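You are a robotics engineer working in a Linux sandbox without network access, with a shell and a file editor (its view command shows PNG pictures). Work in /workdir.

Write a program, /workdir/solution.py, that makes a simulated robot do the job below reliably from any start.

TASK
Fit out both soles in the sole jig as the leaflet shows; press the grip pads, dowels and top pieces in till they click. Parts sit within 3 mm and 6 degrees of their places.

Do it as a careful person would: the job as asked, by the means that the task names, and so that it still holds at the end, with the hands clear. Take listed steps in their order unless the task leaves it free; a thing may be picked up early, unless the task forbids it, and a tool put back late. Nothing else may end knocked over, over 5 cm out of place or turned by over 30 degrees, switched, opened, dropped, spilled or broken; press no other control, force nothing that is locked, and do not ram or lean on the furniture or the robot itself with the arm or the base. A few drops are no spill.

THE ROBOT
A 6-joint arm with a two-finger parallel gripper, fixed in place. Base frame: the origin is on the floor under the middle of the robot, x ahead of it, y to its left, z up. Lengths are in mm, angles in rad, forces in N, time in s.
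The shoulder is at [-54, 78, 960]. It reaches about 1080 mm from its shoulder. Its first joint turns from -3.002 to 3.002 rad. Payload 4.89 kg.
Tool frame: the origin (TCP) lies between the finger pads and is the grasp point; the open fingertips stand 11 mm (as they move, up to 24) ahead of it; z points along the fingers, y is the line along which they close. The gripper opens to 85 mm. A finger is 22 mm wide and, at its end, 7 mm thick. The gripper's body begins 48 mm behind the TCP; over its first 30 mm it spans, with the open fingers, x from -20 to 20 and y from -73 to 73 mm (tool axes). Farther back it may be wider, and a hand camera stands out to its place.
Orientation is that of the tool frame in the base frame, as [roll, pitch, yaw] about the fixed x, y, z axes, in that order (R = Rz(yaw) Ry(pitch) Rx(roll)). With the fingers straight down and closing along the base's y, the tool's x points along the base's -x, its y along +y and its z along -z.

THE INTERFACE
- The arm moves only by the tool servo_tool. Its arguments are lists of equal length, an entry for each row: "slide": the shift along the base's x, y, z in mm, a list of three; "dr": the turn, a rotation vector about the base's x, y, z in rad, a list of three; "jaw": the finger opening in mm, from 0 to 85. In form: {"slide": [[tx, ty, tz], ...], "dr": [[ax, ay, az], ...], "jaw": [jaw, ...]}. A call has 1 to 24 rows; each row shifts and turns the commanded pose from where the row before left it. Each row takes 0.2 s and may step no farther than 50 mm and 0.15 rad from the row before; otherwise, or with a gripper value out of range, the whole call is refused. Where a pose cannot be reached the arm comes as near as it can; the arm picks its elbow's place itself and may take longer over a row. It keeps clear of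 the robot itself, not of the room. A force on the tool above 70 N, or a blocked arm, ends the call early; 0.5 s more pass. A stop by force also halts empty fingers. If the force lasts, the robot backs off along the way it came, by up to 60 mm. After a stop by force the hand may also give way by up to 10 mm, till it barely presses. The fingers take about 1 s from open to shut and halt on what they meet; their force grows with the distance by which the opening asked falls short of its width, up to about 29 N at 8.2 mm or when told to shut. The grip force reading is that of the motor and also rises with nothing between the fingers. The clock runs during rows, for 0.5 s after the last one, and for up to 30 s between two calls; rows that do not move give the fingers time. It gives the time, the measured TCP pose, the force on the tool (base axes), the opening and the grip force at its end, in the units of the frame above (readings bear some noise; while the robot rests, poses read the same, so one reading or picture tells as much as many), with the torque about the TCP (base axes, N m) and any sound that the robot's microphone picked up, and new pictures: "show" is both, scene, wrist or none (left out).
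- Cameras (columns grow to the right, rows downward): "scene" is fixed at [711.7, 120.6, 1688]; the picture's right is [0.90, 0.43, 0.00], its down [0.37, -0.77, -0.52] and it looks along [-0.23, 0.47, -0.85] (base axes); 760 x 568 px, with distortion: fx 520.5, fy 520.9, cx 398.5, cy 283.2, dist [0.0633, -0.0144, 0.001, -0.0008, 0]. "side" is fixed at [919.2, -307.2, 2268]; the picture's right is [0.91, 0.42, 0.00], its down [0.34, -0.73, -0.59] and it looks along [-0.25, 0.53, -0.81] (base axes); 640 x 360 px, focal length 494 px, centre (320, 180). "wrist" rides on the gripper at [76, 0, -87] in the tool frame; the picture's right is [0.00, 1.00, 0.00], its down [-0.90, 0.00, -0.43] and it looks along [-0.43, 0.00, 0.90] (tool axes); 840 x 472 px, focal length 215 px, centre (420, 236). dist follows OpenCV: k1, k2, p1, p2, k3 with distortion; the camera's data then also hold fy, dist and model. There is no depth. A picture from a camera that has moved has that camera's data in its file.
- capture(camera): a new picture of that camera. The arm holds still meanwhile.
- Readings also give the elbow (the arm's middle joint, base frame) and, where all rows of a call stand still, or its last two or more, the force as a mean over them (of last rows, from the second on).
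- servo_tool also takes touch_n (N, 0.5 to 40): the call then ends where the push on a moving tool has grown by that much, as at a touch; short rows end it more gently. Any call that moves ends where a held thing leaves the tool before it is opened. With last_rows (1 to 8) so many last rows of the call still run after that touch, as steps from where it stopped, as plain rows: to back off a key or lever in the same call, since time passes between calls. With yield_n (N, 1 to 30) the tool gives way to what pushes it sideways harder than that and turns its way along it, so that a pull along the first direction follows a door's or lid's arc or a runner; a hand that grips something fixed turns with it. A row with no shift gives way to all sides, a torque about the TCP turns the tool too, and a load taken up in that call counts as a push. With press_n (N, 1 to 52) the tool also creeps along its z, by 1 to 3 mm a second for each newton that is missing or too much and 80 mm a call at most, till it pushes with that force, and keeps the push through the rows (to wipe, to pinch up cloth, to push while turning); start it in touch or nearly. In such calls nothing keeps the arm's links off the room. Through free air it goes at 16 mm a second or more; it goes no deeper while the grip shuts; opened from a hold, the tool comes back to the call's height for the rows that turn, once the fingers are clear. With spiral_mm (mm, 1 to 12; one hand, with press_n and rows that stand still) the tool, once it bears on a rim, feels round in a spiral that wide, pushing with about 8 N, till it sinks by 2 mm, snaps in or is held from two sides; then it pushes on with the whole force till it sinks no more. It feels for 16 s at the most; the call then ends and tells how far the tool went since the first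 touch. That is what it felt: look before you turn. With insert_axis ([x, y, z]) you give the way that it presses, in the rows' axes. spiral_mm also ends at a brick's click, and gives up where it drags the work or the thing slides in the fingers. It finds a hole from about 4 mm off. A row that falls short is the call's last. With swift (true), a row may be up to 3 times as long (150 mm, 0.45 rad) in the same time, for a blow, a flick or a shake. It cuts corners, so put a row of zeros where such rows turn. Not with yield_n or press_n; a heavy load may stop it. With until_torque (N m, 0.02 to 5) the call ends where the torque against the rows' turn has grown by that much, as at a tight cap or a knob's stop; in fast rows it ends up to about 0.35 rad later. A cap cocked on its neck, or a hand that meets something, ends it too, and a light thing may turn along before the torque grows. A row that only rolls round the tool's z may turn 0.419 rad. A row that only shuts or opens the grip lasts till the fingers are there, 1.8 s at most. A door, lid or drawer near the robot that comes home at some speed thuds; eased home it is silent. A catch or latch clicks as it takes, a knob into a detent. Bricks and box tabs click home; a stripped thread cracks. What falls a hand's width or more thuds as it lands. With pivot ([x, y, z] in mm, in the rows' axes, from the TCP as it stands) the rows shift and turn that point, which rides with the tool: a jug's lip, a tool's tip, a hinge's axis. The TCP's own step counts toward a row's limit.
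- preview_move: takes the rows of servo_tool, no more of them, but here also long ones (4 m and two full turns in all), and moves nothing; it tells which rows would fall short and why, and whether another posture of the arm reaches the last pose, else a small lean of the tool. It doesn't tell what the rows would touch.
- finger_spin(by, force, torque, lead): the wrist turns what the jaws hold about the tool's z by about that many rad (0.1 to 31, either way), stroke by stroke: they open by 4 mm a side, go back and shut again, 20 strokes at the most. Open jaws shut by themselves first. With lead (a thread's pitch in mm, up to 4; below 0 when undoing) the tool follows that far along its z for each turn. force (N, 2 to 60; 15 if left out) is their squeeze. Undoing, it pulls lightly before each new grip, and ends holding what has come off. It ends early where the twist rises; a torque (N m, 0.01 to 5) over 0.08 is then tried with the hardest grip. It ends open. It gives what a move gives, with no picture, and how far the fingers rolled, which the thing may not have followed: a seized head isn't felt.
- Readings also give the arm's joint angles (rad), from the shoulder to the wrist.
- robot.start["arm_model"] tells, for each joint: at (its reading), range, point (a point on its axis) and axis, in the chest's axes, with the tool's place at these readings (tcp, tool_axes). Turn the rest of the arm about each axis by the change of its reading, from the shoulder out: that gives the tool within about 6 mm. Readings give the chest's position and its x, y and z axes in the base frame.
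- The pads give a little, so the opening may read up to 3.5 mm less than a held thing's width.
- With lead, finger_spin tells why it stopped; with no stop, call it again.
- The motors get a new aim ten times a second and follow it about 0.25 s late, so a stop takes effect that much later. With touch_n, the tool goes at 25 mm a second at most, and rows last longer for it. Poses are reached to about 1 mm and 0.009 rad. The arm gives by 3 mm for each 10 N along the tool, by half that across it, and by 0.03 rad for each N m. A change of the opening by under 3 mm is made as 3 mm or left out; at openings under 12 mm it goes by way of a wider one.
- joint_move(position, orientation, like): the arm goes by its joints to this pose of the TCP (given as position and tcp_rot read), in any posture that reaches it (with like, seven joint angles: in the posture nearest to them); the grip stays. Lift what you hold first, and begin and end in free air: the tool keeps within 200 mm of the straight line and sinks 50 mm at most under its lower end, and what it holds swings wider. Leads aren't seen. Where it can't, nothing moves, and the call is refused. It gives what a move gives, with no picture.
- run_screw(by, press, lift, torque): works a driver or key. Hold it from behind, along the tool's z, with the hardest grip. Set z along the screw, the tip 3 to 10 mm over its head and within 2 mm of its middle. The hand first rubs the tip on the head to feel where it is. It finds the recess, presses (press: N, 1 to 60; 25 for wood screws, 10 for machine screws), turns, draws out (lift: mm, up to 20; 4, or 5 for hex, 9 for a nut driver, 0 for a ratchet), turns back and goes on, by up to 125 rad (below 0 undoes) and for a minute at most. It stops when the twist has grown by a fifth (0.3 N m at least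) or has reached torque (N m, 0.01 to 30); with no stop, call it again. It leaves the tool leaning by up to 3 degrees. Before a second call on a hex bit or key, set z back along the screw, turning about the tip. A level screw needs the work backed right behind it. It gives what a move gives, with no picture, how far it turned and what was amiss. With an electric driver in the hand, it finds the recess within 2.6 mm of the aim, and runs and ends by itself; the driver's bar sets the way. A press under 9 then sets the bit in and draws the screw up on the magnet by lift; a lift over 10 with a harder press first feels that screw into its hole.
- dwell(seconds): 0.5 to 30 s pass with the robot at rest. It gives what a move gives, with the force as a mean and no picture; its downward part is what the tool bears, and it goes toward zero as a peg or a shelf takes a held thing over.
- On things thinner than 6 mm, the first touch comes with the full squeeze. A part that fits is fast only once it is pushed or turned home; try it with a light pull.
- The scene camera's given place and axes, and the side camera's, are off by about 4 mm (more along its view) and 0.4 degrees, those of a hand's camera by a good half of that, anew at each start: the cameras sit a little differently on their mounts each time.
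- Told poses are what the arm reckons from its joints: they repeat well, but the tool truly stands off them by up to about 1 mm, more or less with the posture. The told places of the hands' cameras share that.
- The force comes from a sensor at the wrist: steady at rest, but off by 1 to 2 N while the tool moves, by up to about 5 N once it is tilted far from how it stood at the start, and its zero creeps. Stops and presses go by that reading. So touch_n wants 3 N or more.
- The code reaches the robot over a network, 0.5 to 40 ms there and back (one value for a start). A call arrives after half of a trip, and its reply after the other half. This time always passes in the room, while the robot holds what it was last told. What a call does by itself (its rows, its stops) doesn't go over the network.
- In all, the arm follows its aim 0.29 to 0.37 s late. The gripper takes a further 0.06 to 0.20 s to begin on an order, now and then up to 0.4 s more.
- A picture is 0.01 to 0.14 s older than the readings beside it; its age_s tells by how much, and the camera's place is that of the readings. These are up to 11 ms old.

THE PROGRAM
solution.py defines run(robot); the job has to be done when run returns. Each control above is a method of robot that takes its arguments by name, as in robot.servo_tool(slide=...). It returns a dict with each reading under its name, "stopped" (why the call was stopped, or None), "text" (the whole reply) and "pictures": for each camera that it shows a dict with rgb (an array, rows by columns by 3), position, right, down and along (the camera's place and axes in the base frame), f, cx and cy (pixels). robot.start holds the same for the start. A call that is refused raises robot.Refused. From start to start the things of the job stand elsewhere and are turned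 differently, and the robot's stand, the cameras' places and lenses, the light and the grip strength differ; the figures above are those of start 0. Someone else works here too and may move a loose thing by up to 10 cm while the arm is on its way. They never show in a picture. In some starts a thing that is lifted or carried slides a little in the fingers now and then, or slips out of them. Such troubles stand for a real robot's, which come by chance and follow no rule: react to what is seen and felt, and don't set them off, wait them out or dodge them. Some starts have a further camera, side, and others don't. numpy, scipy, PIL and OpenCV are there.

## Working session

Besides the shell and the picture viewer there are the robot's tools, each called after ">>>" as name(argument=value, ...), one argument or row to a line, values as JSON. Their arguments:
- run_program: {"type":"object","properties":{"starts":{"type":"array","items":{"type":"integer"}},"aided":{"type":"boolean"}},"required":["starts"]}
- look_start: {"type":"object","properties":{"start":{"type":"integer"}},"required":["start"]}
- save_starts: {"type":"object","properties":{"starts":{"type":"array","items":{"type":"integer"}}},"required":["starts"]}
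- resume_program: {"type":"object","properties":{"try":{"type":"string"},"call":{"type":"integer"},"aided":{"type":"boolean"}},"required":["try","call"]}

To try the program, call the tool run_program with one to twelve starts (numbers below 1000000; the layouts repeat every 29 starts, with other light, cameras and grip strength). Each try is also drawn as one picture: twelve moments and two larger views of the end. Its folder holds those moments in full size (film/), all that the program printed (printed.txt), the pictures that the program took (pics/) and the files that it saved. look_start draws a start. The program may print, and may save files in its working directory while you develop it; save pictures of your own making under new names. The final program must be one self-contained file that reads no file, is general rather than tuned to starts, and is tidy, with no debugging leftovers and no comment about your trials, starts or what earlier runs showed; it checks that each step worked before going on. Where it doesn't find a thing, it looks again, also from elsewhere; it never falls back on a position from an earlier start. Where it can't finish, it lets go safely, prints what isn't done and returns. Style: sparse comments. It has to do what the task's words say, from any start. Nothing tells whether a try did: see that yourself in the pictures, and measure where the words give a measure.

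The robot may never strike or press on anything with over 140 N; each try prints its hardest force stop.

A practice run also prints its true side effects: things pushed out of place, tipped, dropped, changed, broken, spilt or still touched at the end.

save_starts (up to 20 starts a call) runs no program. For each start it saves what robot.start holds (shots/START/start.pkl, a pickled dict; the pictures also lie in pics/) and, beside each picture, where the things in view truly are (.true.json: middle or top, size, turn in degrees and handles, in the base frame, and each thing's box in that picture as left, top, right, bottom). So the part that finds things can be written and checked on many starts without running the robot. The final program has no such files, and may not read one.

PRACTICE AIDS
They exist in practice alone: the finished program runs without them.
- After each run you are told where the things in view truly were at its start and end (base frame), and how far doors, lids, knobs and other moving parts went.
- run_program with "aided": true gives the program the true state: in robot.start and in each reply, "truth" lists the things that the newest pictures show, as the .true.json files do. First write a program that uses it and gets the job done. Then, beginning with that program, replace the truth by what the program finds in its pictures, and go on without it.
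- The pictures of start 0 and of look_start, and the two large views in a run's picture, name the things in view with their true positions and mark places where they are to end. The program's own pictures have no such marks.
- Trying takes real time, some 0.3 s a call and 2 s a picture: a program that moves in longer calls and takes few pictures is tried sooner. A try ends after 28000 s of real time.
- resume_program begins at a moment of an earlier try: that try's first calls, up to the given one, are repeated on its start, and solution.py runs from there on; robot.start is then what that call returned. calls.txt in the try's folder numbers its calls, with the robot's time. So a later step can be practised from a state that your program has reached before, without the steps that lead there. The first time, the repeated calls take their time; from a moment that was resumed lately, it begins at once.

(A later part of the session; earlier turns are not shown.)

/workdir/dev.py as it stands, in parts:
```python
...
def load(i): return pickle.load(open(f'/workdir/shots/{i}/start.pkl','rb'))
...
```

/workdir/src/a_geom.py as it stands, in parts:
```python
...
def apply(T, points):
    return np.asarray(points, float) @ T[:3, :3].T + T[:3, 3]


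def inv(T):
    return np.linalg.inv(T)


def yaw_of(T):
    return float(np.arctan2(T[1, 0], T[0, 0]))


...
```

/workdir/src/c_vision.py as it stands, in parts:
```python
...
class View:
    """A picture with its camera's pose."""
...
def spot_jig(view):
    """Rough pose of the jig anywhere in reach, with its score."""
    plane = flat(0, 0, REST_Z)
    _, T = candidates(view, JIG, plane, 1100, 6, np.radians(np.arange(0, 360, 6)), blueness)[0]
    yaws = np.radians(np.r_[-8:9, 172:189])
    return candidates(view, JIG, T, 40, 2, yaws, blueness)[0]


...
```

```bash
cd /workdir; cat src/log.py src/x_base.py src/x1.py src/x3.py; cat dev.py t1.py lg.sh
```

```text
import pickle,time as _t
class Logged:
    def __init__(s,robot):
        s._r=robot;s.start=robot.start;s.Refused=robot.Refused;s.rec=[];s.f=open('log.txt','w');s.n=0
    def __getattr__(s,name):
        def call(**k):
            o=getattr(s._r,name)(**k);s.n+=1
            r={a:b for a,b in o.items() if a!='pictures'}
            r['pictures']={c:{a:b for a,b in p.items() if a!='rgb'} for c,p in o.get('pictures',{}).items()}
            s.rec.append((name,k,r))
            if name=='capture': s.f.write(f"{s.n} capture {k}\n")
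            else:
                std=('time_s','position','tcp_rot','ft_force','ft_torque','gripper_width','grasp_force','joint','elbow','chest')
                extra=[l for l in o['text'].split('\n') if not l.startswith(std)]
                d=np.sum(k['slide'],0).round(1).tolist() if 'slide' in k else ''
                opt={a:b for a,b in k.items() if a not in('slide','dr','jaw','show')}
                s.f.write(f"{s.n} t{o.get('time_s')} {len(k.get('slide',[]))}r {d} j{k.get('jaw',[''])[-1]} {opt or ''} -> {o.get('position')} F{o.get('ft_force')} w{o.get('gripper_width')} g{o.get('grasp_force')} {' / '.join(extra)}\n")
            s.f.flush();return o
        return call
    def note(s,*a):
        s.f.write('   # '+' '.join(str(np.round(x,2)) if isinstance(x,(float,np.ndarray)) else str(x) for x in a)+'\n');s.f.flush()
    def save(s): pickle.dump((s.rec,{a:b for a,b in s.start.items() if a!='pictures'}),open('rec.pkl','wb'))
def desc(T): return f'{T[:3,3].round(2).tolist()} yaw {np.degrees(yaw_of(T)):.2f} tilt {np.degrees(T[:3,2][:2]).round(2).tolist()}'
np.set_printoptions(precision=2,suppress=True,linewidth=200)
MOUNT=pose((75.6,0,-86.1));MOUNT[:3,:3]=np.array([[0,1,0],[-.9026,0,-.4305],[-.4305,0,.9026]]).T
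class X:
    def __init__(s,robot):
        s.r=robot;s.h=Hand(robot);s.mount=MOUNT.copy()
    def look(s):
        p=s.r.capture(camera='wrist')['pictures']['wrist'];v=View(p,s.h.tool@s.mount);v.hide_gripper(s.h.tool,s.h.opening);return v
    def above(s,p,yaw,height):
        T=hand_down((0,0,0),yaw);return s.h.within_reach(shifted(T,np.array(p)+UP*height-(T@s.mount)[:3,3]))
    def cal(s):
        h=s.h;sc,jig=max((spot_jig(View(p)) for p in s.r.start['pictures'].values()),key=lambda f:f[0])
        y=yaw_of(jig);shots=[]
        h.move(s.above(apply(jig,(-40,0,0)),y,230));v=s.look()
        sc,jig=candidates(v,JIG,jig,60,1,np.radians(np.arange(-6,6.1,1)),blueness)[0];s.r.note(sc,desc(jig));shots.append((v,h.tool))
        rgb,seen=v.plan(jig@flat(0,0,-20),220,4);l=rgb[seen];l=l[l.sum(1)>np.percentile(l.sum(1),60)];s.white=np.median(l,0);s.r.note(s.white)
        for x,yy,hh,dy in[(-10,40,160,-1.3),(-50,0,150,0),(-10,-40,160,1.3),(0,0,170,0)]:
            h.move(s.above(apply(jig,(x,yy,0)),y+dy,hh));shots.append((s.look(),h.tool));s.r.note('aim err',(h.tool-h.aim)[:3,3])
        s.mount,s.jig,share=calibrate(shots,s.mount,jig)
        d=inv(MOUNT)@s.mount;s.r.note(desc(s.jig),share,d[:3,3],Rot.from_matrix(d[:3,:3]).as_rotvec()*1e3)
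    def rate(s,shape): return lambda rgb:likeness(rgb,s.white,shape.colour)
    def find(s,shape,T,half=15,sigma=LYING,v=None,span=12):
        v=v or s.look()
        sc,T=candidates(v,shape,T,half,1 if shape is not DOWEL else .5,np.radians(np.arange(-span,span+1,2)),s.rate(shape))[0]
        T,q=fit(v,shape,T,sigma);T2,q2=fit(v,shape,T,LEVEL,(2,1.5));T3,q3=fit(v,shape,T,LOOSE,(2,1.5))
        s.r.note(shape.name,sc,desc(T),q,'level',T2[2,3],q2,'loose',desc(T3),q3);return T
def run(robot):
    r=Logged(robot)
    try: test(X(r))
    finally: r.save()
def test(s):
    h=s.h;r=s.r;s.cal();y=yaw_of(s.jig)
    for jaw in(0,30):
        P=apply(s.jig,(-87,-65,0))
        h.move(hand_down(P+UP*40,y),jaw=jaw);h.grip(jaw)
        h.move(hand_down(P+UP*28,y))
        h.move(hand_down(P+UP*18,y),step=.6,touch_n=3)
        h.send(np.zeros((3,3)))
        h.move(shifted(h.aim,UP*-2));h.move(shifted(h.aim,UP*-2))
        h.move(hand_down(P+UP*60,y))
    for side,c in((LEFT,(239,892)),(RIGHT,(134,945))):
        sh=SOLES[side];T=flat(*c,772,np.radians(63))
        h.move(at_height(h.aim,850),s.above(apply(T,(-55,0,0)),yaw_of(T),170),jaw=85)
        T=s.find(sh,T)
        pitch=.1 if side==LEFT else .45
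        G=T@hand_down((-30,0,-5),0,pitch)@flat(z=-10)
        r.note('spare',h.spare_reach(G))
        h.move(shifted(G,UP*40),G,jaw=72)
        s.look()
        h.grip(0)
        hold=inv(h.tool)@T
        T1,q=fit(s.look(),sh,T,LOOSE);r.note('gripped',desc(T1),q)
        h.move(shifted(G,UP*35))
        T1,q=fit(s.look(),sh,h.tool@hold,LOOSE);r.note('lifted',desc(inv(h.tool@hold)@T1),q)
        goal=s.jig@flat(0,side*NEST_Y,10)
        h.move(shifted(goal@inv(hold),UP*35))
        v=s.look();T1,q=fit(v,sh,h.tool@hold,LOOSE);r.note('hover',desc(inv(h.tool@hold)@T1),q)
        hold=inv(h.tool)@T1
        h.move(shifted(goal@inv(hold),UP*13));r.note('err',desc(inv(goal)@h.tool@hold))
        h.move(shifted(goal@inv(hold),UP*-2),step=1.5,touch_n=4);r.note('err',desc(inv(goal)@h.tool@hold))
        h.grip(70)
        h.move(shifted(h.aim,UP*50),s.above(apply(goal,(-60,0,0)),y,170))
        T=s.find(sh,goal);r.note('rel',desc(inv(goal)@T))
    r.capture(camera='scene')
def fine(s,G):
    h=s.h;h.move(G)
    for k in range(3):
        e=G[:3,3]-h.tool[:3,3]
        if np.hypot(*e[:2])<.45:break
        h.move(shifted(h.aim,e*(.8,.8,0)),settle=1)
def pick(s,sh,c,z,yaw,depth,width,gy=0):
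    h=s.h;r=s.r;T=flat(*c,z,np.radians(yaw))
    h.move(at_height(h.aim,850),at_height(s.above(T[:3,3],yaw_of(T),125),850),s.above(T[:3,3],yaw_of(T),125),jaw=min(85,width+16))
    T=s.find(sh,T,8,(20,20,0,0,0,0) if sh is DOWEL else LYING,span=0 if sh is DOWEL else 10)
    G=T@hand_down((0,0,tip_reach(width)-.5-depth),0)
    h.move(shifted(G,UP*25),shifted(G,UP*15));fine(s,shifted(G,UP*12));h.move(shifted(h.aim,UP*-12))
    h.grip(0);hold=inv(h.tool)@T;r.note('hold',hold[:3,3])
    T1,q=fit(s.look(),sh,T,LOOSE);r.note('gripped',desc(inv(T)@T1),q)
    h.move(at_height(h.aim,835))
    T1,q=fit(s.look(),sh,h.tool@hold,LOOSE if sh is not DOWEL else (5,5,.3,.01,.01,0));r.note('lifted',desc(inv(h.tool@hold)@T1),q)
    return hold
def aimat(s,sh,hold,side,local,others=()):
    h=s.h;r=s.r;S=s.sole[side]
    h.move(h.within_reach(S@hand_down((0,0,63),0)))
    v=s.look();T1,q=fit(v,sh,h.tool@hold,(5,5,2,.02,.02,.1) if sh is not DOWEL else (5,5,.3,.01,.01,0));r.note('hover',desc(inv(h.tool@hold)@T1),q)
    if sh is not DOWEL:hold=inv(h.tool)@T1
    S1,q=fit(v.without([(sh,T1)]+list(others)),SOLES[side],S,LEVEL,(3,2,1.5));r.note('sole',desc(inv(S)@S1),q)
    s.sole[side]=S1=at_height(S1,772)
    return S1@local,hold
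def steps(s,goal,hold,z0,z1,fmax):
    h=s.h;r=s.r
    fine(s,shifted(goal@inv(hold),UP*z0));r.note('err',desc(inv(goal)@h.tool@hold))
    for z in np.arange(z0,z1,-1.):
        h.move(shifted(h.aim,-UP*(1 if h.force[2]<4 else 2)),settle=2);r.note('dz',(inv(goal)@h.tool@hold)[:3,3])
        if h.force[2]>fmax or 'click' in h.reply['text']:break
    s.look()
def start(s):
    s.mount=MOUNT@pose((1.606,-.521,-.604),(-3.078e-3,2.288e-3,-1.797e-3));s.white=np.array([170,167,157.]);s.sole={}
    for side,c in((LEFT,(397,781)),(RIGHT,(490,686))):
        T=flat(*c,772,.785);s.h.move(s.above(apply(T,(-55,0,0)),.785,170),jaw=85);s.sole[side]=s.find(SOLES[side],T)
def test(s):
    h=s.h;r=s.r;start(s)
    hold=pick(s,PAD,(706,604),766,-42,5,50)
    goal,hold=aimat(s,PAD,hold,LEFT,flat(PAD_X,PAD_Y,6))
    steps(s,goal,hold,9,-14,30)
    h.grip(66);h.move(shifted(h.aim,UP*50));s.find(PAD,goal)
    hold=pick(s,DOWEL,(735,438),777,48,11,8)
    goal,hold=aimat(s,DOWEL,hold,LEFT,flat(DOWEL_X[0],0,22))
    steps(s,goal,hold,10,-14,30)
    h.grip(24);h.move(shifted(h.aim,UP*50));s.look()
    r.capture(camera='scene')
import pickle, json, numpy as np, cv2
def load(i): return pickle.load(open(f'/workdir/shots/{i}/start.pkl','rb'))
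def ray(p,uv):
    uv=np.array(uv,float).reshape(-1,2)
    K=np.array([[p['f'],0,p['cx']],[0,p.get('fy',p['f']),p['cy']],[0,0,1]])
    d=np.array(p.get('dist',np.zeros(5)),float)
    n=cv2.undistortPoints(uv.reshape(-1,1,2),K,d).reshape(-1,2)
    return n[:,:1]*np.array(p['right'])+n[:,1:]*np.array(p['down'])+np.array(p['along'])
def onz(p,uv,z):
    r=ray(p,uv); o=np.array(p['position'])
    return o+r*((z-o[2])/r[:,2])[:,None]
def tri(ps,uvs):
    A=np.zeros((3,3));b=np.zeros(3)
    for p,uv in zip(ps,uvs):
        r=ray(p,uv)[0];r/=np.linalg.norm(r);M=np.eye(3)-np.outer(r,r);A+=M;b+=M@np.array(p['position'])
    return np.linalg.solve(A,b)
def pic(path):
    p=json.load(open(path+'.json'));p['rgb']=cv2.imread(path+'.png')[...,::-1].copy()
    for k in ['position','right','down','along']: p[k]=np.array(p[k])
    return p
def proj(p,P):
    P=np.asarray(P,float); d=P-np.array(p['position'])
    x=d@np.array(p['right']);y=d@np.array(p['down']);z=d@np.array(p['along'])
    z=np.maximum(z,1e-3);x=x/z;y=y/z
    if 'dist' in p:
        k1,k2,p1,p2,k3=p['dist'];r2=x*x+y*y;g=1+k1*r2+k2*r2*r2+k3*r2**3
        x,y=x*g+2*p1*x*y+p2*(r2+2*x*x),y*g+p1*(r2+2*y*y)+2*p2*x*y
    return np.stack([p['f']*x+p['cx'],p.get('fy',p['f'])*y+p['cy']],-1)
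def ortho(p,c,yaw,z,W,H,s,grid=0):
    # picture: up = yaw direction (u), right = -v
    u=np.array([np.cos(yaw),np.sin(yaw),0]);v=np.array([-np.sin(yaw),np.cos(yaw),0])
    jj,ii=np.meshgrid(np.arange(int(W*s)),np.arange(int(H*s)))
    P=np.array([c[0],c[1],z])+(H/2-ii/s)[...,None]*u+(W/2-jj/s)[...,None]*v
    uv=proj(p,P).astype(np.float32)
    im=cv2.remap(p['rgb'],uv[...,0],uv[...,1],cv2.INTER_CUBIC)
    if grid:
        o=im.copy()
        for a in np.arange(-(H//2//grid)*grid,H/2,grid):
            y=int((H/2-a)*s);cv2.line(o,(0,y),(im.shape[1],y),(0,255,0),1);cv2.putText(im,str(int(a)),(0,y),0,.4,(255,255,0),1)
        for a in np.arange(-(W//2//grid)*grid,W/2,grid):
            x=int((W/2-a)*s);cv2.line(o,(x,0),(x,im.shape[0]),(0,255,0),1);cv2.putText(im,str(int(a)),(x,10),0,.4,(255,255,0),1)
        im=cv2.addWeighted(im,.8,o,.2,0)
    return im
def pk(path): return pickle.load(open(path,'rb'))
def show(im,name='a'): cv2.imwrite(f'/workdir/v/{name}.png',np.ascontiguousarray(im[...,::-1]))
import time
exec(''.join(open(f'src/{n}.py').read() for n in['a_geom','b_shapes','c_vision']))
from dev import load,pk,show
import json
np.set_printoptions(precision=2,suppress=True,linewidth=200)
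if __name__=='__main__':
  for i in range(29):
    s=load(i);o=[]
    for c in['scene','side','wrist']:
        t=time.time();sc,T=spot_jig(View(s['pictures'][c]));o.append(f'{sc:.2f} {T[:2,3].round()} {np.degrees(yaw_of(T)):.0f}')
    print(i,*o,round(time.time()-t,1),sep=' | ')
d=${1:-$(ls -d runs/* | tail -1)}
grep -v capture $d/log.txt | sed -e 's/F\[[^]]*\] \(w[0-9.]* g[0-9.-]*\) mean force: /\1 M/' -e 's/; the commanded pose now lies.*got//' -e 's/the force on the tool changed by as much as was asked/touch/' | awk '/^   # (dz|err)/{printf " %s",$0;next}{printf "\n%s",$0}'
```

View /workdir/start0/pics/000_scene.png

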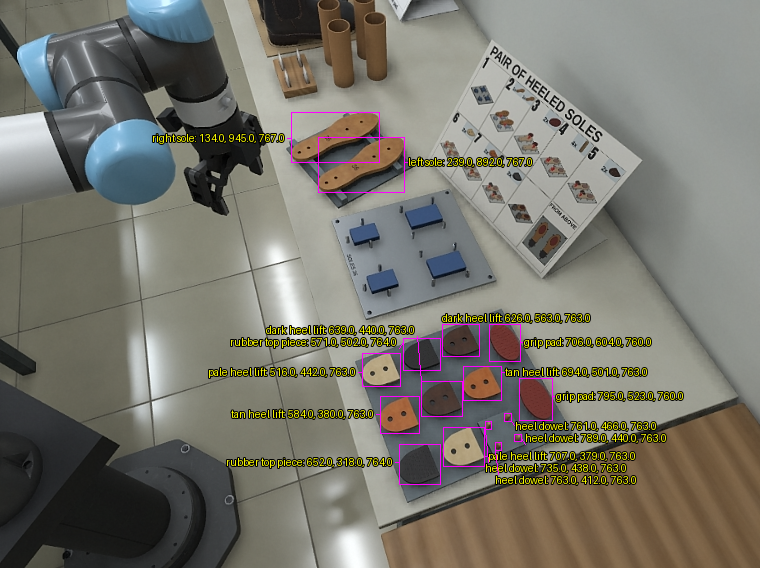

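```bash
cd /workdir; sh lg.sh runs/008_start0 | cut -c1-260; ls runs/008_start0/pics; cat shots/0/pics/*scene*.true.json | head -c 2500
```

```text
1 t82.4 6r [-88.1, 98.2, 1.6] j85.0  -> [413.3, 795.0, 856.2] w85.0 g0.0 M[-0.67, 0.39, 0.28]
   # left sole 0.82 [397.66, 779.87, 772.0] yaw 44.91 tilt [0.0, 0.0] 0.99 level 772.14 1.0 loose [397.68, 779.91, 772.17] yaw 44.91 tilt [0.0, 0.08] 1.0
3 t84.5 6r [93.0, -95.0, -0.0] j85.0  -> [506.0, 699.9, 856.3] w85.0 g0.0 M[-0.19, 0.01, 0.05]
   # right sole 0.81 [488.48, 686.57, 772.0] yaw 44.95 tilt [0.0, 0.0] 0.99 level 772.15 0.99 loose [488.5, 686.6, 772.16] yaw 44.95 tilt [0.01, 0.05] 0.99
5 t88.6 16r [255.4, -148.2, -51.0] j66.0  -> [761.1, 551.3, 805.2] w66.5 g0.2 M[-0.23, 0.39, 0.11]
   # grip pad 0.87 [705.25, 603.81, 766.0] yaw -42.66 tilt [0.0, 0.0] 1.0 level 765.81 1.0 loose [705.18, 603.91, 765.82] yaw -42.67 tilt [-0.11, 0.52] 1.0
7 t90.4 5r [-56.4, 52.1, -8.6] j66.0  -> [704.3, 603.3, 796.1] w66.5 g0.1 M[-0.26, 0.47, 0.4]
8 t91.7 3r [0.0, -0.0, -3.0] j66.0  -> [705.0, 603.5, 793.4] w66.5 g0.0 M[-0.38, 0.08, 0.29]
9 t93.0 3r [0.0, 0.0, -12.0] j66.0  -> [705.0, 603.7, 781.6] w66.5 g0.1 M[-0.2, 0.21, 0.21]
10 t95.5 2r [0.0, 0.0, 0.0] j0.0  -> [705.0, 603.8, 782.1] w46.5 g28.2 M[-0.44, 0.04, 1.83]
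   # hold [-0.16  0.04 16.1 ]
   # gripped [4.53, -0.06, -8.31] yaw 1.41 tilt [-7.17, 1.7] 0.98
12 t97.1 4r [0.0, 0.0, 54.0] j0.0  -> [705.1, 603.7, 835.2] w46.5 g27.7 M[-0.65, -0.09, -0.13]
   # lifted [4.36, -0.01, -8.54] yaw 0.61 tilt [-7.85, 1.04] 0.84
14 t100.4 13r [-307.6, 176.1, 0.0] j0.0  -> [397.0, 779.7, 835.7] w46.5 g27.3 M[-0.53, 0.21, -0.06]
   # hover [1.23, 0.69, -2.28] yaw -0.99 tilt [-1.38, -0.14] 0.65
   # sole [0.14, 0.29, 0.31] yaw -0.08 tilt [0.0, 0.0] 0.98
16 t102.0 4r [37.9, 39.7, -29.6] j0.0  -> [434.5, 819.4, 806.2] w49.7 g29.0 M[-0.4, 0.2, 0.42]
17 t103.2 2r [0.9, 0.2, 0.0] j0.0  -> [435.6, 819.9, 805.7] F[-0.7, 0.1, 0.1] w50.0 g29.4     # err [0.35, 0.24, 9.3] yaw -0.01 tilt [-0.35, -0.14]
18 t104.5 3r [0.0, 0.0, -1.0] j0.0  -> [435.8, 818.8, 804.7] w50.0 g28.5 M[-0.29, 0.16, 0.09]    # dz [-0.29 -0.68  8.3 ]
19 t105.8 3r [0.0, 0.0, -1.0] j0.0  -> [435.8, 818.9, 803.8] w50.0 g29.1 M[-0.32, 0.28, 0.01]    # dz [-0.21 -0.61  7.4 ]
20 t107.2 3r [0.0, 0.0, -1.0] j0.0  -> [436.0, 818.9, 802.6] w50.0 g29.0 M[-0.45, 0.19, 0.0]    # dz [-0.07 -0.75  6.2 ]
21 t108.5 3r [0.0, 0.0, -1.0] j0.0  -> [435.7, 819.0, 801.4] w50.0 g29.2 M[-0.37, 0.2, 0.12]    # dz [-0.21 -0.47  5.  ]
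22 t109.8 3r [0.0, 0.0, -1.0] j0.0  -> [435.9, 818.9, 800.3] w50.0 g28.7 M[-0.29, 0.23, 0.21]    # dz [-0.14 -0.68  3.9 ]
23 t111.2 3r [0.0, 0.0, -1.0] j0.0  -> [435.8, 818.7, 799.5] w50.0 g29.1 M[-0.38, 0.4, 0.2]    # dz [-0.36 -0.75  3.1 ]
24 t112.5 3r [0.0, 0.0, -1.0] j0.0  -> [435.8, 818.7, 799.5] w50.0 g28.4 M[-0.4, 0.48, 0.2]    # dz [-0.36 -0.75  3.1 ]
25 t113.8 3r [0.0, 0.0, -1.0] j0.0  -> [435.9, 818.9, 798.4] w50.0 g28.8 M[-0.37, 0.97, 1.76]    # dz [-0.14 -0.68  2.  ]
26 t115.2 3r [0.0, 0.0, -1.0] j0.0  -> [435.9, 819.3, 798.0] w50.0 g28.9 M[-0.48, 1.36, 3.68]    # dz [ 0.12 -0.36  1.6 ]
27 t116.5 3r [0.0, 0.0, -1.0] j0.0  -> [435.7, 819.9, 797.7] w50.0 g29.1 M[-0.59, 1.65, 3.33]    # dz [0.4 0.2 1.3]
28 t117.8 3r [0.0, 0.0, -1.0] j0.0  -> [435.8, 819.7, 795.2] w50.0 g28.9 M[-0.8, 0.36, 1.74]    # dz [ 0.37 -0.04 -1.2 ]
29 t119.1 3r [0.0, 0.0, -1.0] j0.0  -> [435.9, 819.8, 795.1] w50.0 g28.6 M[-0.91, -0.24, 2.49]    # dz [ 0.51 -0.04 -1.3 ]
30 t120.5 3r [0.0, 0.0, -1.0] j0.0  -> [436.3, 820.1, 795.0] w50.0 g28.8 M[-1.17, -0.74, 4.23]    # dz [ 0.98 -0.04 -1.4 ]
31 t121.8 3r [0.0, 0.0, -2.0] j0.0  -> [436.1, 819.9, 794.9] w50.0 g28.8 M[0.03, -0.01, 6.61]    # dz [ 0.72 -0.08 -1.5 ]
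32 t123.1 3r [0.0, 0.0, -2.0] j0.0  -> [436.0, 819.6, 794.9] w50.0 g29.2 M[-0.52, 1.97, 10.39]    # dz [ 0.48 -0.22 -1.5 ]
33 t124.5 3r [0.0, 0.0, -2.0] j0.0  -> [436.3, 820.0, 794.8] w50.0 g28.7 M[-2.33, -2.01, 13.62]    # dz [ 0.93 -0.15 -1.6 ]
34 t125.8 3r [0.0, 0.0, -2.0] j0.0  -> [436.3, 819.9, 794.7] w50.0 g28.6 M[-1.38, 0.8, 16.77]    # dz [ 0.9  -0.18 -1.7 ]
35 t127.1 3r [0.0, 0.0, -2.0] j0.0  -> [436.3, 820.1, 794.7] w50.0 g28.5 M[-1.46, -2.03, 20.01]    # dz [ 1.04 -0.04 -1.7 ]
36 t128.5 3r [0.0, 0.0, -2.0] j0.0  -> [435.8, 820.0, 793.5] w50.0 g29.0 M[-2.09, -1.68, 21.77] / heard: snap    # dz [ 0.62  0.21 -2.9 ]
37 t129.8 3r [0.0, 0.0, -2.0] j0.0  -> [435.9, 820.1, 793.5] w50.0 g29.2 M[-1.9, -3.2, 25.28]    # dz [ 0.76  0.21 -2.9 ]
38 t131.1 3r [0.0, 0.0, -2.0] j0.0  -> [435.9, 820.1, 793.5] w50.0 g28.7 M[-2.51, -0.99, 28.71]    # dz [ 0.79  0.21 -2.9 ]
39 t132.5 3r [0.0, 0.0, -2.0] j0.0  -> [436.0, 820.1, 793.4] w50.0 g28.7 M[-2.89, -1.57, 30.79]    # dz [ 0.9   0.17 -2.99]
41 t134.9 2r [0.0, 0.0, 0.0] j66.0  -> [435.9, 820.2, 793.5] w65.5 g0.0 M[-0.54, 0.47, 0.5]
42 t136.4 4r [0.0, 0.0, 50.0] j66.0  -> [435.7, 819.7, 825.0] w65.5 g0.0 M[-0.59, -0.23, 0.26]
   # grip pad 0.76 [436.29, 820.63, 778.0] yaw 45.81 tilt [0.0, 0.0] 0.95 level 777.58 0.94 loose [436.17, 820.85, 777.63] yaw 46.61 tilt [-2.16, 1.48] 0.97
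44 t140.4 16r [350.8, -326.1, -8.8] j24.0  -> [786.3, 492.5, 816.3] w24.1 g0.1 M[0.18, 0.29, -0.04]
   # dowel 0.48 [734.67, 437.67, 777.0] yaw 48.00 tilt [0.0, 0.0] 0.96 level 775.38 0.96 loose [734.66, 437.7, 775.38] yaw 51.47 tilt [0.07, -0.13] 0.96
46 t142.2 5r [-52.6, -56.0, -11.2] j24.0  -> [733.9, 436.7, 805.1] w24.1 g0.0 M[-0.42, 0.13, 0.14]
47 t143.5 3r [0.0, 0.0, -3.0] j24.0  -> [733.8, 437.0, 801.7] w24.1 g0.0 M[-0.58, 0.41, 0.32]
48 t144.7 2r [0.7, 0.5, 0.0] j24.0  -> [734.6, 437.5, 801.6] F[-0.6, 0.5, 0.2] w24.1 g0.1 
49 t146.0 3r [0.0, 0.0, -12.0] j24.0  -> [734.7, 437.4, 790.0] w24.1 g0.1 M[-0.27, 0.56, 0.32]
50 t147.5 2r [0.0, 0.0, 0.0] j0.0  -> [734.7, 437.4, 790.1] w8.0 g28.7 M[-0.42, 0.51, 0.6]
   # hold [-0.18  0.16 13.1 ]
   # gripped [8.11, 1.14, -10.43] yaw 2.74 tilt [4.44, 4.09] 0.63
52 t149.1 4r [0.0, 0.0, 45.6] j0.0  -> [734.5, 437.3, 835.7] w8.0 g28.9 M[-0.72, 0.27, 0.11]
   # lifted [0.98, 0.11, -0.02] yaw 0.00 tilt [-0.06, 0.05] 0.5
54 t153.0 15r [-337.8, 342.0, 0.0] j0.0  -> [396.4, 779.2, 835.2] w8.0 g29.2 M[-0.49, 0.4, 0.03]
   # hover [2.42, -0.44, 0.04] yaw 0.00 tilt [0.34, 0.01] 0.5
   # sole [0.13, -1.02, 0.27] yaw 0.24 tilt [0.0, 0.0] 0.93
56 t154.6 4r [-53.9, -55.8, -17.9] j0.0  -> [342.3, 723.6, 817.3] w8.0 g28.6 M[-0.62, 0.04, -0.19]
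57 t155.7 2r [1.1, 0.6, 0.0] j0.0  -> [343.2, 723.9, 817.4] F[-0.3, 0.5, 0.0] w8.0 g28.9 
58 t156.9 2r [0.4, 0.4, 0.0] j0.0  -> [344.2, 724.4, 817.3] F[-0.1, 0.7, 0.3] w8.0 g28.8 
59 t158.0 2r [-0.4, 0.0, 0.0] j0.0  -> [344.2, 724.4, 817.3] F[-0.2, 0.7, 0.2] w8.0 g29.2     # err [0.36, -0.36, 10.2] yaw 0.24 tilt [0.12, -0.11]
60 t159.3 3r [0.0, 0.0, -1.0] j0.0  -> [343.8, 725.3, 816.3] w8.0 g29.1 M[-0.31, 0.49, 0.16]    # dz [0.71 0.56 9.2 ]
61 t160.7 3r [0.0, 0.0, -1.0] j0.0  -> [343.7, 725.3, 815.4] w8.0 g28.7 M[-0.28, 0.49, 0.0]    # dz [0.64 0.63 8.3 ]
62 t162.0 3r [0.0, 0.0, -1.0] j0.0  -> [343.9, 725.2, 814.4] w8.0 g28.7 M[-0.32, 0.79, 0.52]    # dz [0.71 0.42 7.3 ]
63 t163.3 3r [0.0, 0.0, -1.0] j0.0  -> [343.2, 724.2, 813.8] w8.0 g28.1 M[-0.59, 0.16, 1.7]    # dz [-0.51  0.21  6.7 ]
64 t164.7 3r [0.0, 0.0, -1.0] j0.0  -> [343.2, 724.1, 813.5] w8.0 g28.6 M[-0.64, 0.07, 2.28]    # dz [-0.56  0.14  6.4 ]
65 t166.0 3r [0.0, 0.0, -1.0] j0.0  -> [343.3, 724.3, 813.0] w8.0 g28.8 M[-0.68, 0.19, 3.43]    # dz [-0.35  0.21  5.9 ]
66 t167.3 3r [0.0, 0.0, -1.0] j0.0  -> [343.3, 724.3, 812.8] w8.0 g28.9 M[-0.77, 0.09, 4.3]    # dz [-0.35  0.21  5.7 ]
67 t168.7 3r [0.0, 0.0, -2.0] j0.0  -> [343.3, 724.4, 812.2] w8.0 g28.6 M[-1.19, -0.7, 7.54]    # dz [-0.28  0.28  5.1 ]
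68 t170.0 3r [0.0, 0.0, -2.0] j0.0  -> [343.4, 724.4, 810.9] w8.0 g28.8 M[-1.48, -1.11, 9.7]    # dz [-0.21  0.21  3.8 ]
69 t171.3 3r [0.0, 0.0, -2.0] j0.0  -> [343.4, 724.5, 810.4] w8.0 g28.8 M[-1.61, -1.34, 11.51]    # dz [-0.11  0.28  3.3 ]
70 t172.7 3r [0.0, 0.0, -2.0] j0.0  -> [343.5, 724.7, 806.9] w8.0 g28.6 M[-0.77, -0.13, 9.21] / heard: snap    # dz [ 0.1   0.35 -0.2 ]
71 t174.0 3r [0.0, 0.0, -2.0] j0.0  -> [343.5, 724.8, 806.6] w8.0 g28.5 M[-1.39, -1.19, 11.41]    # dz [ 0.17  0.42 -0.5 ]
72 t175.3 3r [0.0, 0.0, -2.0] j0.0  -> [343.7, 725.0, 806.2] w8.0 g28.7 M[-1.37, -1.47, 14.62]    # dz [ 0.48  0.42 -0.9 ]
73 t176.7 3r [0.0, 0.0, -2.0] j0.0  -> [344.1, 725.4, 804.9] w8.0 g28.9 M[0.1, -0.84, 16.97]    # dz [ 1.08  0.42 -2.2 ]
74 t178.0 3r [0.0, 0.0, -2.0] j0.0  -> [344.2, 725.5, 803.0] w8.0 g28.6 M[-0.05, -1.03, 17.39]    # dz [ 1.23  0.42 -4.1 ]
75 t179.3 3r [0.0, 0.0, -2.0] j0.0  -> [344.4, 725.5, 801.0] w8.0 g28.9 M[-0.77, 0.23, 17.24]    # dz [ 1.37  0.29 -6.1 ]
76 t180.7 3r [0.0, 0.0, -2.0] j0.0  -> [344.2, 725.8, 799.0] w8.0 g28.7 M[-0.05, -1.59, 17.4]    # dz [ 1.43  0.63 -8.1 ]
77 t182.0 3r [0.0, 0.0, -2.0] j0.0  -> [344.3, 725.8, 796.9] w8.0 g28.2 M[-1.06, 0.28, 17.48]    # dz [  1.51   0.6  -10.2 ]
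78 t183.3 3r [0.0, 0.0, -2.0] j0.0  -> [344.5, 725.8, 795.9] w8.0 g28.9 M[-0.58, -2.07, 19.58]    # dz [  1.64   0.42 -11.2 ]
79 t184.6 3r [0.0, 0.0, -2.0] j0.0  -> [344.5, 725.7, 795.9] w8.0 g28.7 M[-1.54, -0.43, 21.93]    # dz [  1.57   0.35 -11.2 ]
80 t186.0 3r [0.0, 0.0, -2.0] j0.0  -> [344.5, 725.7, 795.9] w8.0 g29.1 M[-2.22, -1.27, 25.67]    # dz [  1.57   0.35 -11.2 ]
81 t187.3 3r [0.0, 0.0, -2.0] j0.0  -> [344.5, 725.7, 795.9] w8.0 g28.0 M[-2.77, -2.3, 29.55]    # dz [  1.57   0.35 -11.2 ]
82 t188.6 3r [0.0, 0.0, -2.0] j0.0  -> [344.5, 725.7, 795.9] w8.0 g28.8 M[-3.35, -3.3, 33.49]    # dz [  1.59   0.35 -11.2 ]
84 t191.0 2r [0.0, 0.0, 0.0] j24.0  -> [344.4, 725.7, 795.8] w23.4 g0.0 M[-0.53, 0.65, 1.57]
85 t192.6 4r [0.0, 0.0, 50.0] j24.0  -> [343.4, 724.6, 828.4] w23.4 g0.1 M[-0.54, 0.15, 0.11]
071_scene.json
071_scene.png
073_wrist.json
073_wrist.png
075_wrist.json
075_wrist.png
078_wrist.json
078_wrist.png
084_wrist.json
084_wrist.png
086_wrist.json
086_wrist.png
088_wrist.json
088_wrist.png
118_wrist.json
118_wrist.png
122_wrist.json
122_wrist.png
124_wrist.json
124_wrist.png
131_wrist.json
131_wrist.png
133_wrist.json
133_wrist.png
136_wrist.json
136_wrist.png
167_wrist.json
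167_wrist.png
171_wrist.json
171_wrist.png
172_scene.json
172_scene.png
{"time_s": 0.0, "things": [{"name": "left sole", "centre": [239.0, 892.0, 767.0], "size": [245.0, 82.0, 10.0], "yaw": 63.0, "tilt": 0, "foot_top_z": [762.0, 772.0], "box": [318, 137, 404, 192]}, {"name": "dark heel lift", "centre": [639.0, 440.0, 763.0], "size": [64.0, 57.0, 6.0], "yaw": 48.0, "tilt": 0, "foot_top_z": [760.0, 766.0], "box": [421, 381, 462, 416]}, {"name": "pale heel lift", "centre": [516.0, 442.0, 763.0], "size": [63.0, 56.0, 6.0], "yaw": 48.0, "tilt": 0, "foot_top_z": [760.0, 766.0], "box": [362, 353, 400, 386]}, {"name": "tan heel lift", "centre": [694.0, 501.0, 763.0], "size": [62.0, 55.0, 6.0], "yaw": 48.0, "tilt": 0, "foot_top_z": [760.0, 766.0], "box": [463, 366, 501, 400]}, {"name": "right sole", "centre": [134.0, 945.0, 767.0], "size": [245.0, 82.0, 10.0], "yaw": 63.0, "tilt": 0, "foot_top_z": [762.0, 772.0], "box": [291, 112, 379, 162]}, {"name": "dark heel lift", "centre": [626.0, 563.0, 763.0], "size": [64.0, 57.0, 6.0], "yaw": 48.0, "tilt": 0, "foot_top_z": [760.0, 766.0], "box": [442, 324, 479, 356]}, {"name": "pale heel lift", "centre": [707.0, 379.0, 763.0], "size": [63.0, 56.0, 6.0], "yaw": 48.0, "tilt": 0, "foot_top_z": [760.0, 766.0], "box": [443, 427, 484, 466]}, {"name": "tan heel lift", "centre": [584.0, 380.0, 763.0], "size": [62.0, 55.0, 6.0], "yaw": 48.0, "tilt": 0, "foot_top_z": [760.0, 766.0], "box": [380, 396, 419, 433]}, {"name": "heel dowel", "centre": [735.0, 438.0, 763.0], "size": [8.0, 8.0, 29.0], "yaw": -42.0, "tilt": 0, "foot_top_z": [748.0, 777.0], "box": [485, 421, 491, 429]}, {"name": "heel dowel", "centre": [761.0, 466.0, 763.0], "size": [8.0, 8.0, 29.0], "yaw": -42.0, "tilt": 0, "foot_top_z": [748.0, 777.0], "box": [504, 413, 511, 421]}, {"name":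 "rubber top piece", "centre": [652.0, 318.0, 764.0], "size": [62.0, 55.0, 9.0], "yaw": 48.0, "tilt": 0, "foot_top_z": [760.0, 769.0], "box": [399, 444, 440, 484]}, {"name": "grip pad", "centre": [706.0, 604.0, 760.0], "size": [80.0, 50.0, 12.0], "yaw": -42.0, "tilt": 0, "foot_top_z": [754.0, 766.0], "box": [489, 324, 520, 361]}, {"name": "heel dowel", "centre": [763.0, 412.0, 763.0], "size": [8.0, 8.0, 29.0], "yaw": -42.0, "tilt": 0, "foot_top_z": [748.0, 777.0], "box": [495, 442, 501, 450]}, {"name": "heel dowel", "centre": [789.0, 440.0, 763.0], "size": [8.0, 8.0, 29.0], "yaw": -42.0, "tilt": 0, "foot_top_z": [748.0, 777.0], "box": [514, 434, 521, 441]}, {"name": "rubber top piece", "centre": [571.0, 502.0, 764.0], "size": [62.0, 55.0, 9.0], "yaw": 48.0, "t
```

```bash
cd /workdir; python3 -c "
import cv2,numpy as np
ims=[cv2.imread(f'runs/008_start0/pics/{n}_wrist.png') for n in['078','084','086','088','118','122']]
c=[cv2.resize(i[110:370,290:550],None,fx=2,fy=2,interpolation=cv2.INTER_CUBIC) for i in ims]
cv2.imwrite('v/a.png',np.vstack([np.hstack(c[:3]),np.hstack(c[3:])]))"
```

```text
(no output)
```

View /workdir/v/a.png

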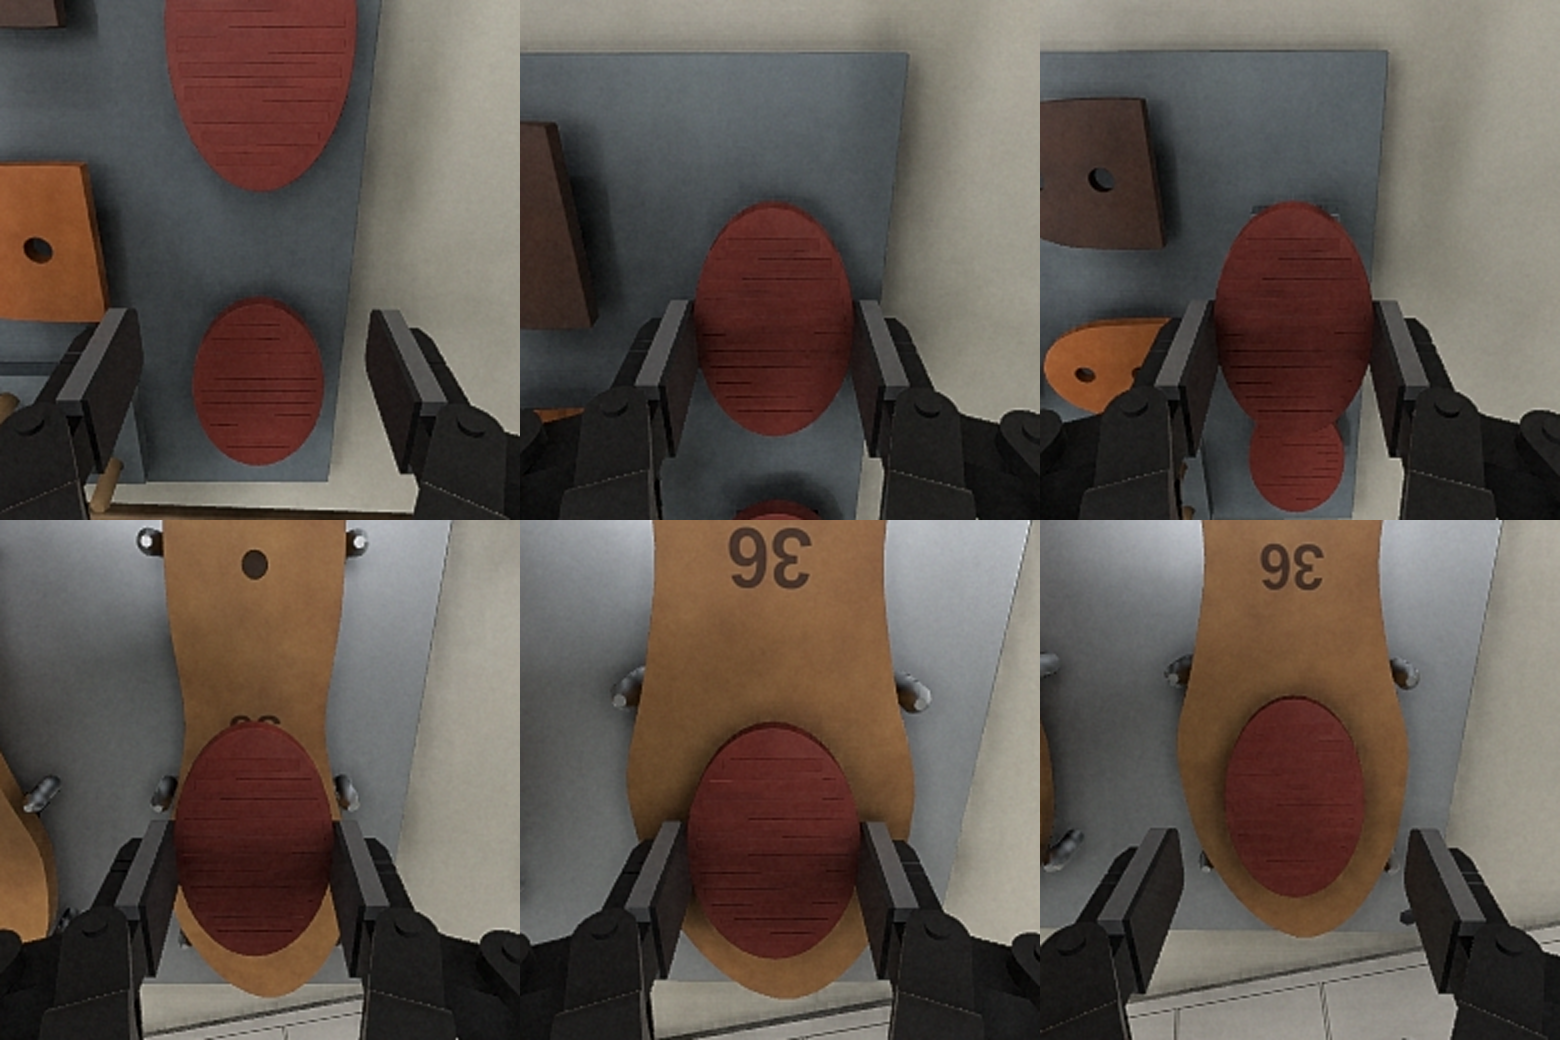

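```bash
cd /workdir; python3 -c "
import cv2,numpy as np
ims=[cv2.imread(f'runs/008_start0/pics/{n}_wrist.png') for n in['124','131','133','136','167','171']]
c=[cv2.resize(i[y:y+130,355:485],None,fx=4,fy=4,interpolation=cv2.INTER_CUBIC) for i,y in zip(ims,[70,190,190,190,190,190])]
cv2.imwrite('v/a.png',np.vstack([np.hstack(c[:3]),np.hstack(c[3:])]))"
```

```text
(no output)
```

View /workdir/v/a.png

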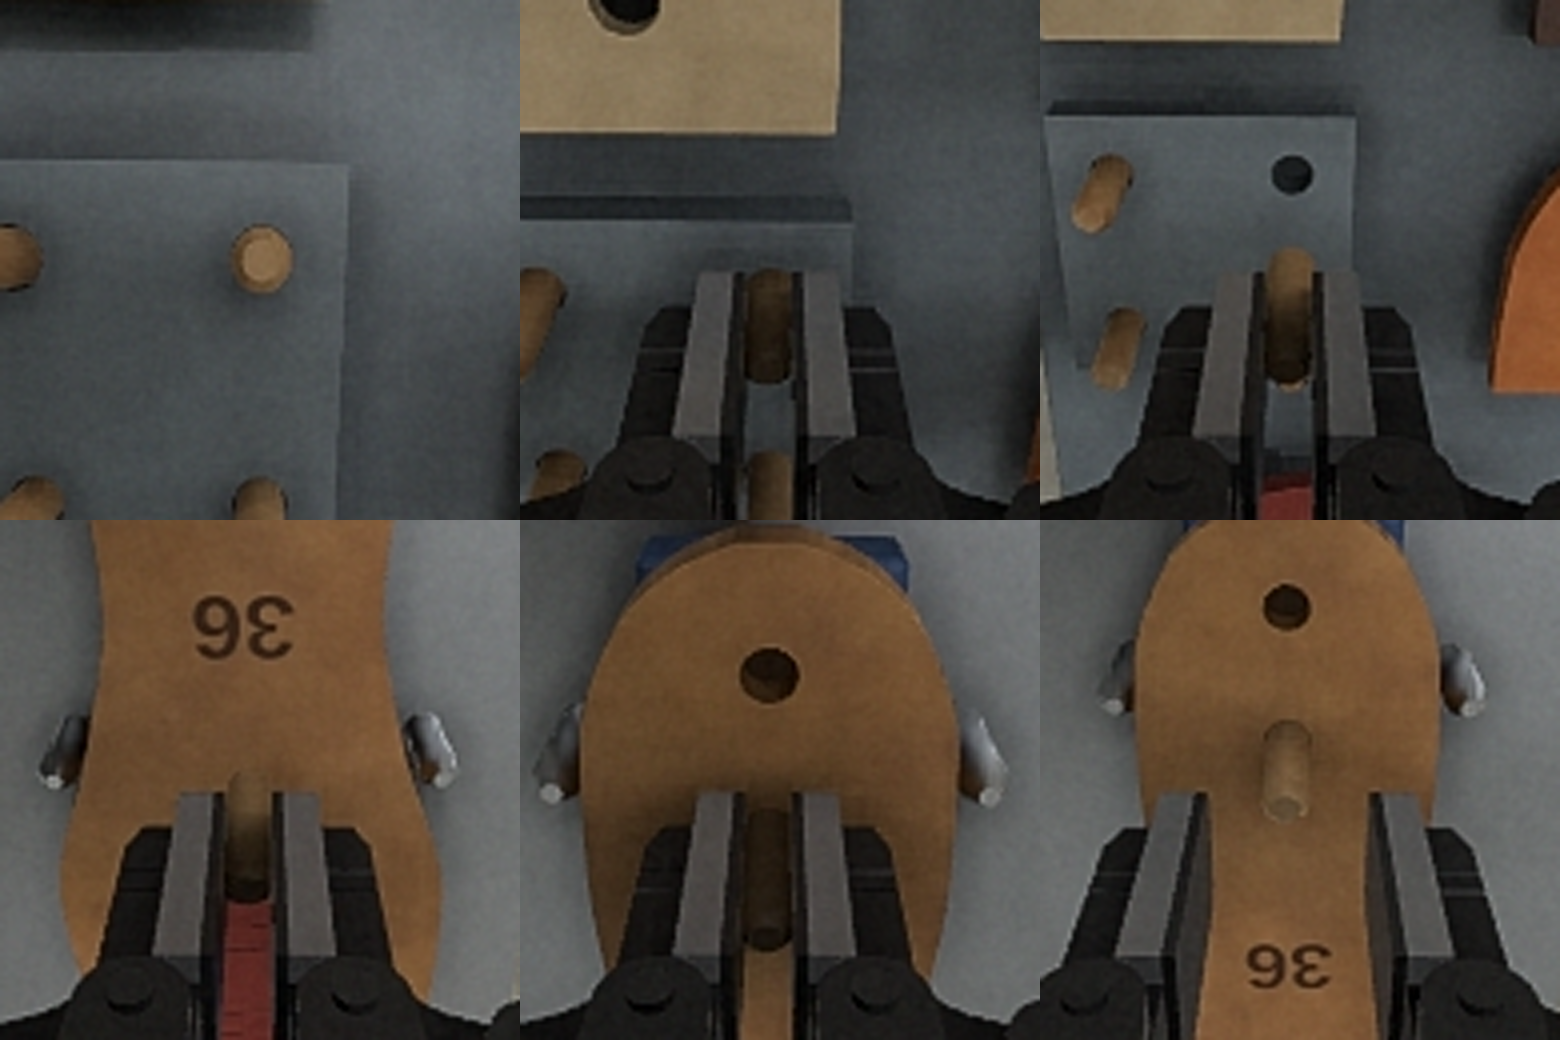

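```bash
cd /workdir; cat > q.py <<'E'
from t1 import *
import glob,collections
names=collections.Counter();R=collections.defaultdict(list)
for i in range(29):
    s=load(i);th={}
    for f in glob.glob(f'shots/{i}/pics/*.true.json'):
        for t in json.load(open(f))['things']: th[(t['name'],tuple(t['centre']))]=t
    sc,J=max((spot_jig(View(p)) for p in s['pictures'].values()),key=lambda f:f[0])
    if np.cos(yaw_of(J)-.8)<0: print('flip',i)
    for t in th.values():
        names[t['name']]+=1;R[t['name']].append(apply(inv(J),t['centre']))
    if i<6: print(i,s['position'],np.round(s['tcp_rot'],2),s['chest position'],s['pictures']['wrist']['f'],s['pictures']['wrist']['rgb'].shape,list(s['pictures']))
for n,v in R.items(): v=np.array(v);print(n,len(v),v.min(0).round(),v.max(0).round())
E
python3 q.py
```

```text
0 [245.0, 510.1, 1069.1] [-3.14  0.   -3.14] [0.0, 0.0, 960.1] 215.3 (472, 840, 3) ['scene', 'wrist', 'side']
1 [66.3, 454.0, 1060.6] [-3.14  0.    3.14] [0.0, 0.1, 960.0] 215.3 (472, 840, 3) ['scene', 'wrist', 'side']
2 [365.2, 404.0, 1005.3] [-3.14  0.   -3.14] [0.0, -0.1, 960.0] 215.3 (472, 840, 3) ['scene', 'wrist', 'side']
3 [48.5, 523.6, 1003.0] [-3.14  0.   -3.14] [0.0, 0.0, 960.1] 215.3 (472, 840, 3) ['scene', 'wrist', 'side']
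4 [553.5, 85.1, 1023.3] [-3.14  0.    3.14] [-0.1, 0.1, 960.0] 215.3 (472, 840, 3) ['scene', 'wrist', 'side']
5 [166.9, 493.8, 1073.5] [ 3.14 -0.   -3.14] [0.2, 0.1, 960.0] 215.3 (472, 840, 3) ['scene', 'wrist', 'side']
left sole 29 [-96. 219.   7.] [ 42. 287.   7.]
dark heel lift 58 [ -92. -342.    3.] [  48. -199.    3.]
pale heel lift 58 [-173. -435.    3.] [ -30. -187.    3.]
tan heel lift 58 [-174. -347.    3.] [  50. -279.    3.]
right sole 29 [-96. 337.   7.] [ 49. 402.   7.]
heel dowel 116 [ -37. -453.    3.] [  71. -363.    3.]
rubber top piece 58 [-181. -440.    4.] [ -35. -194.    4.]
grip pad 58 [  69. -400.   -0.] [ 135. -229.   -0.]
```

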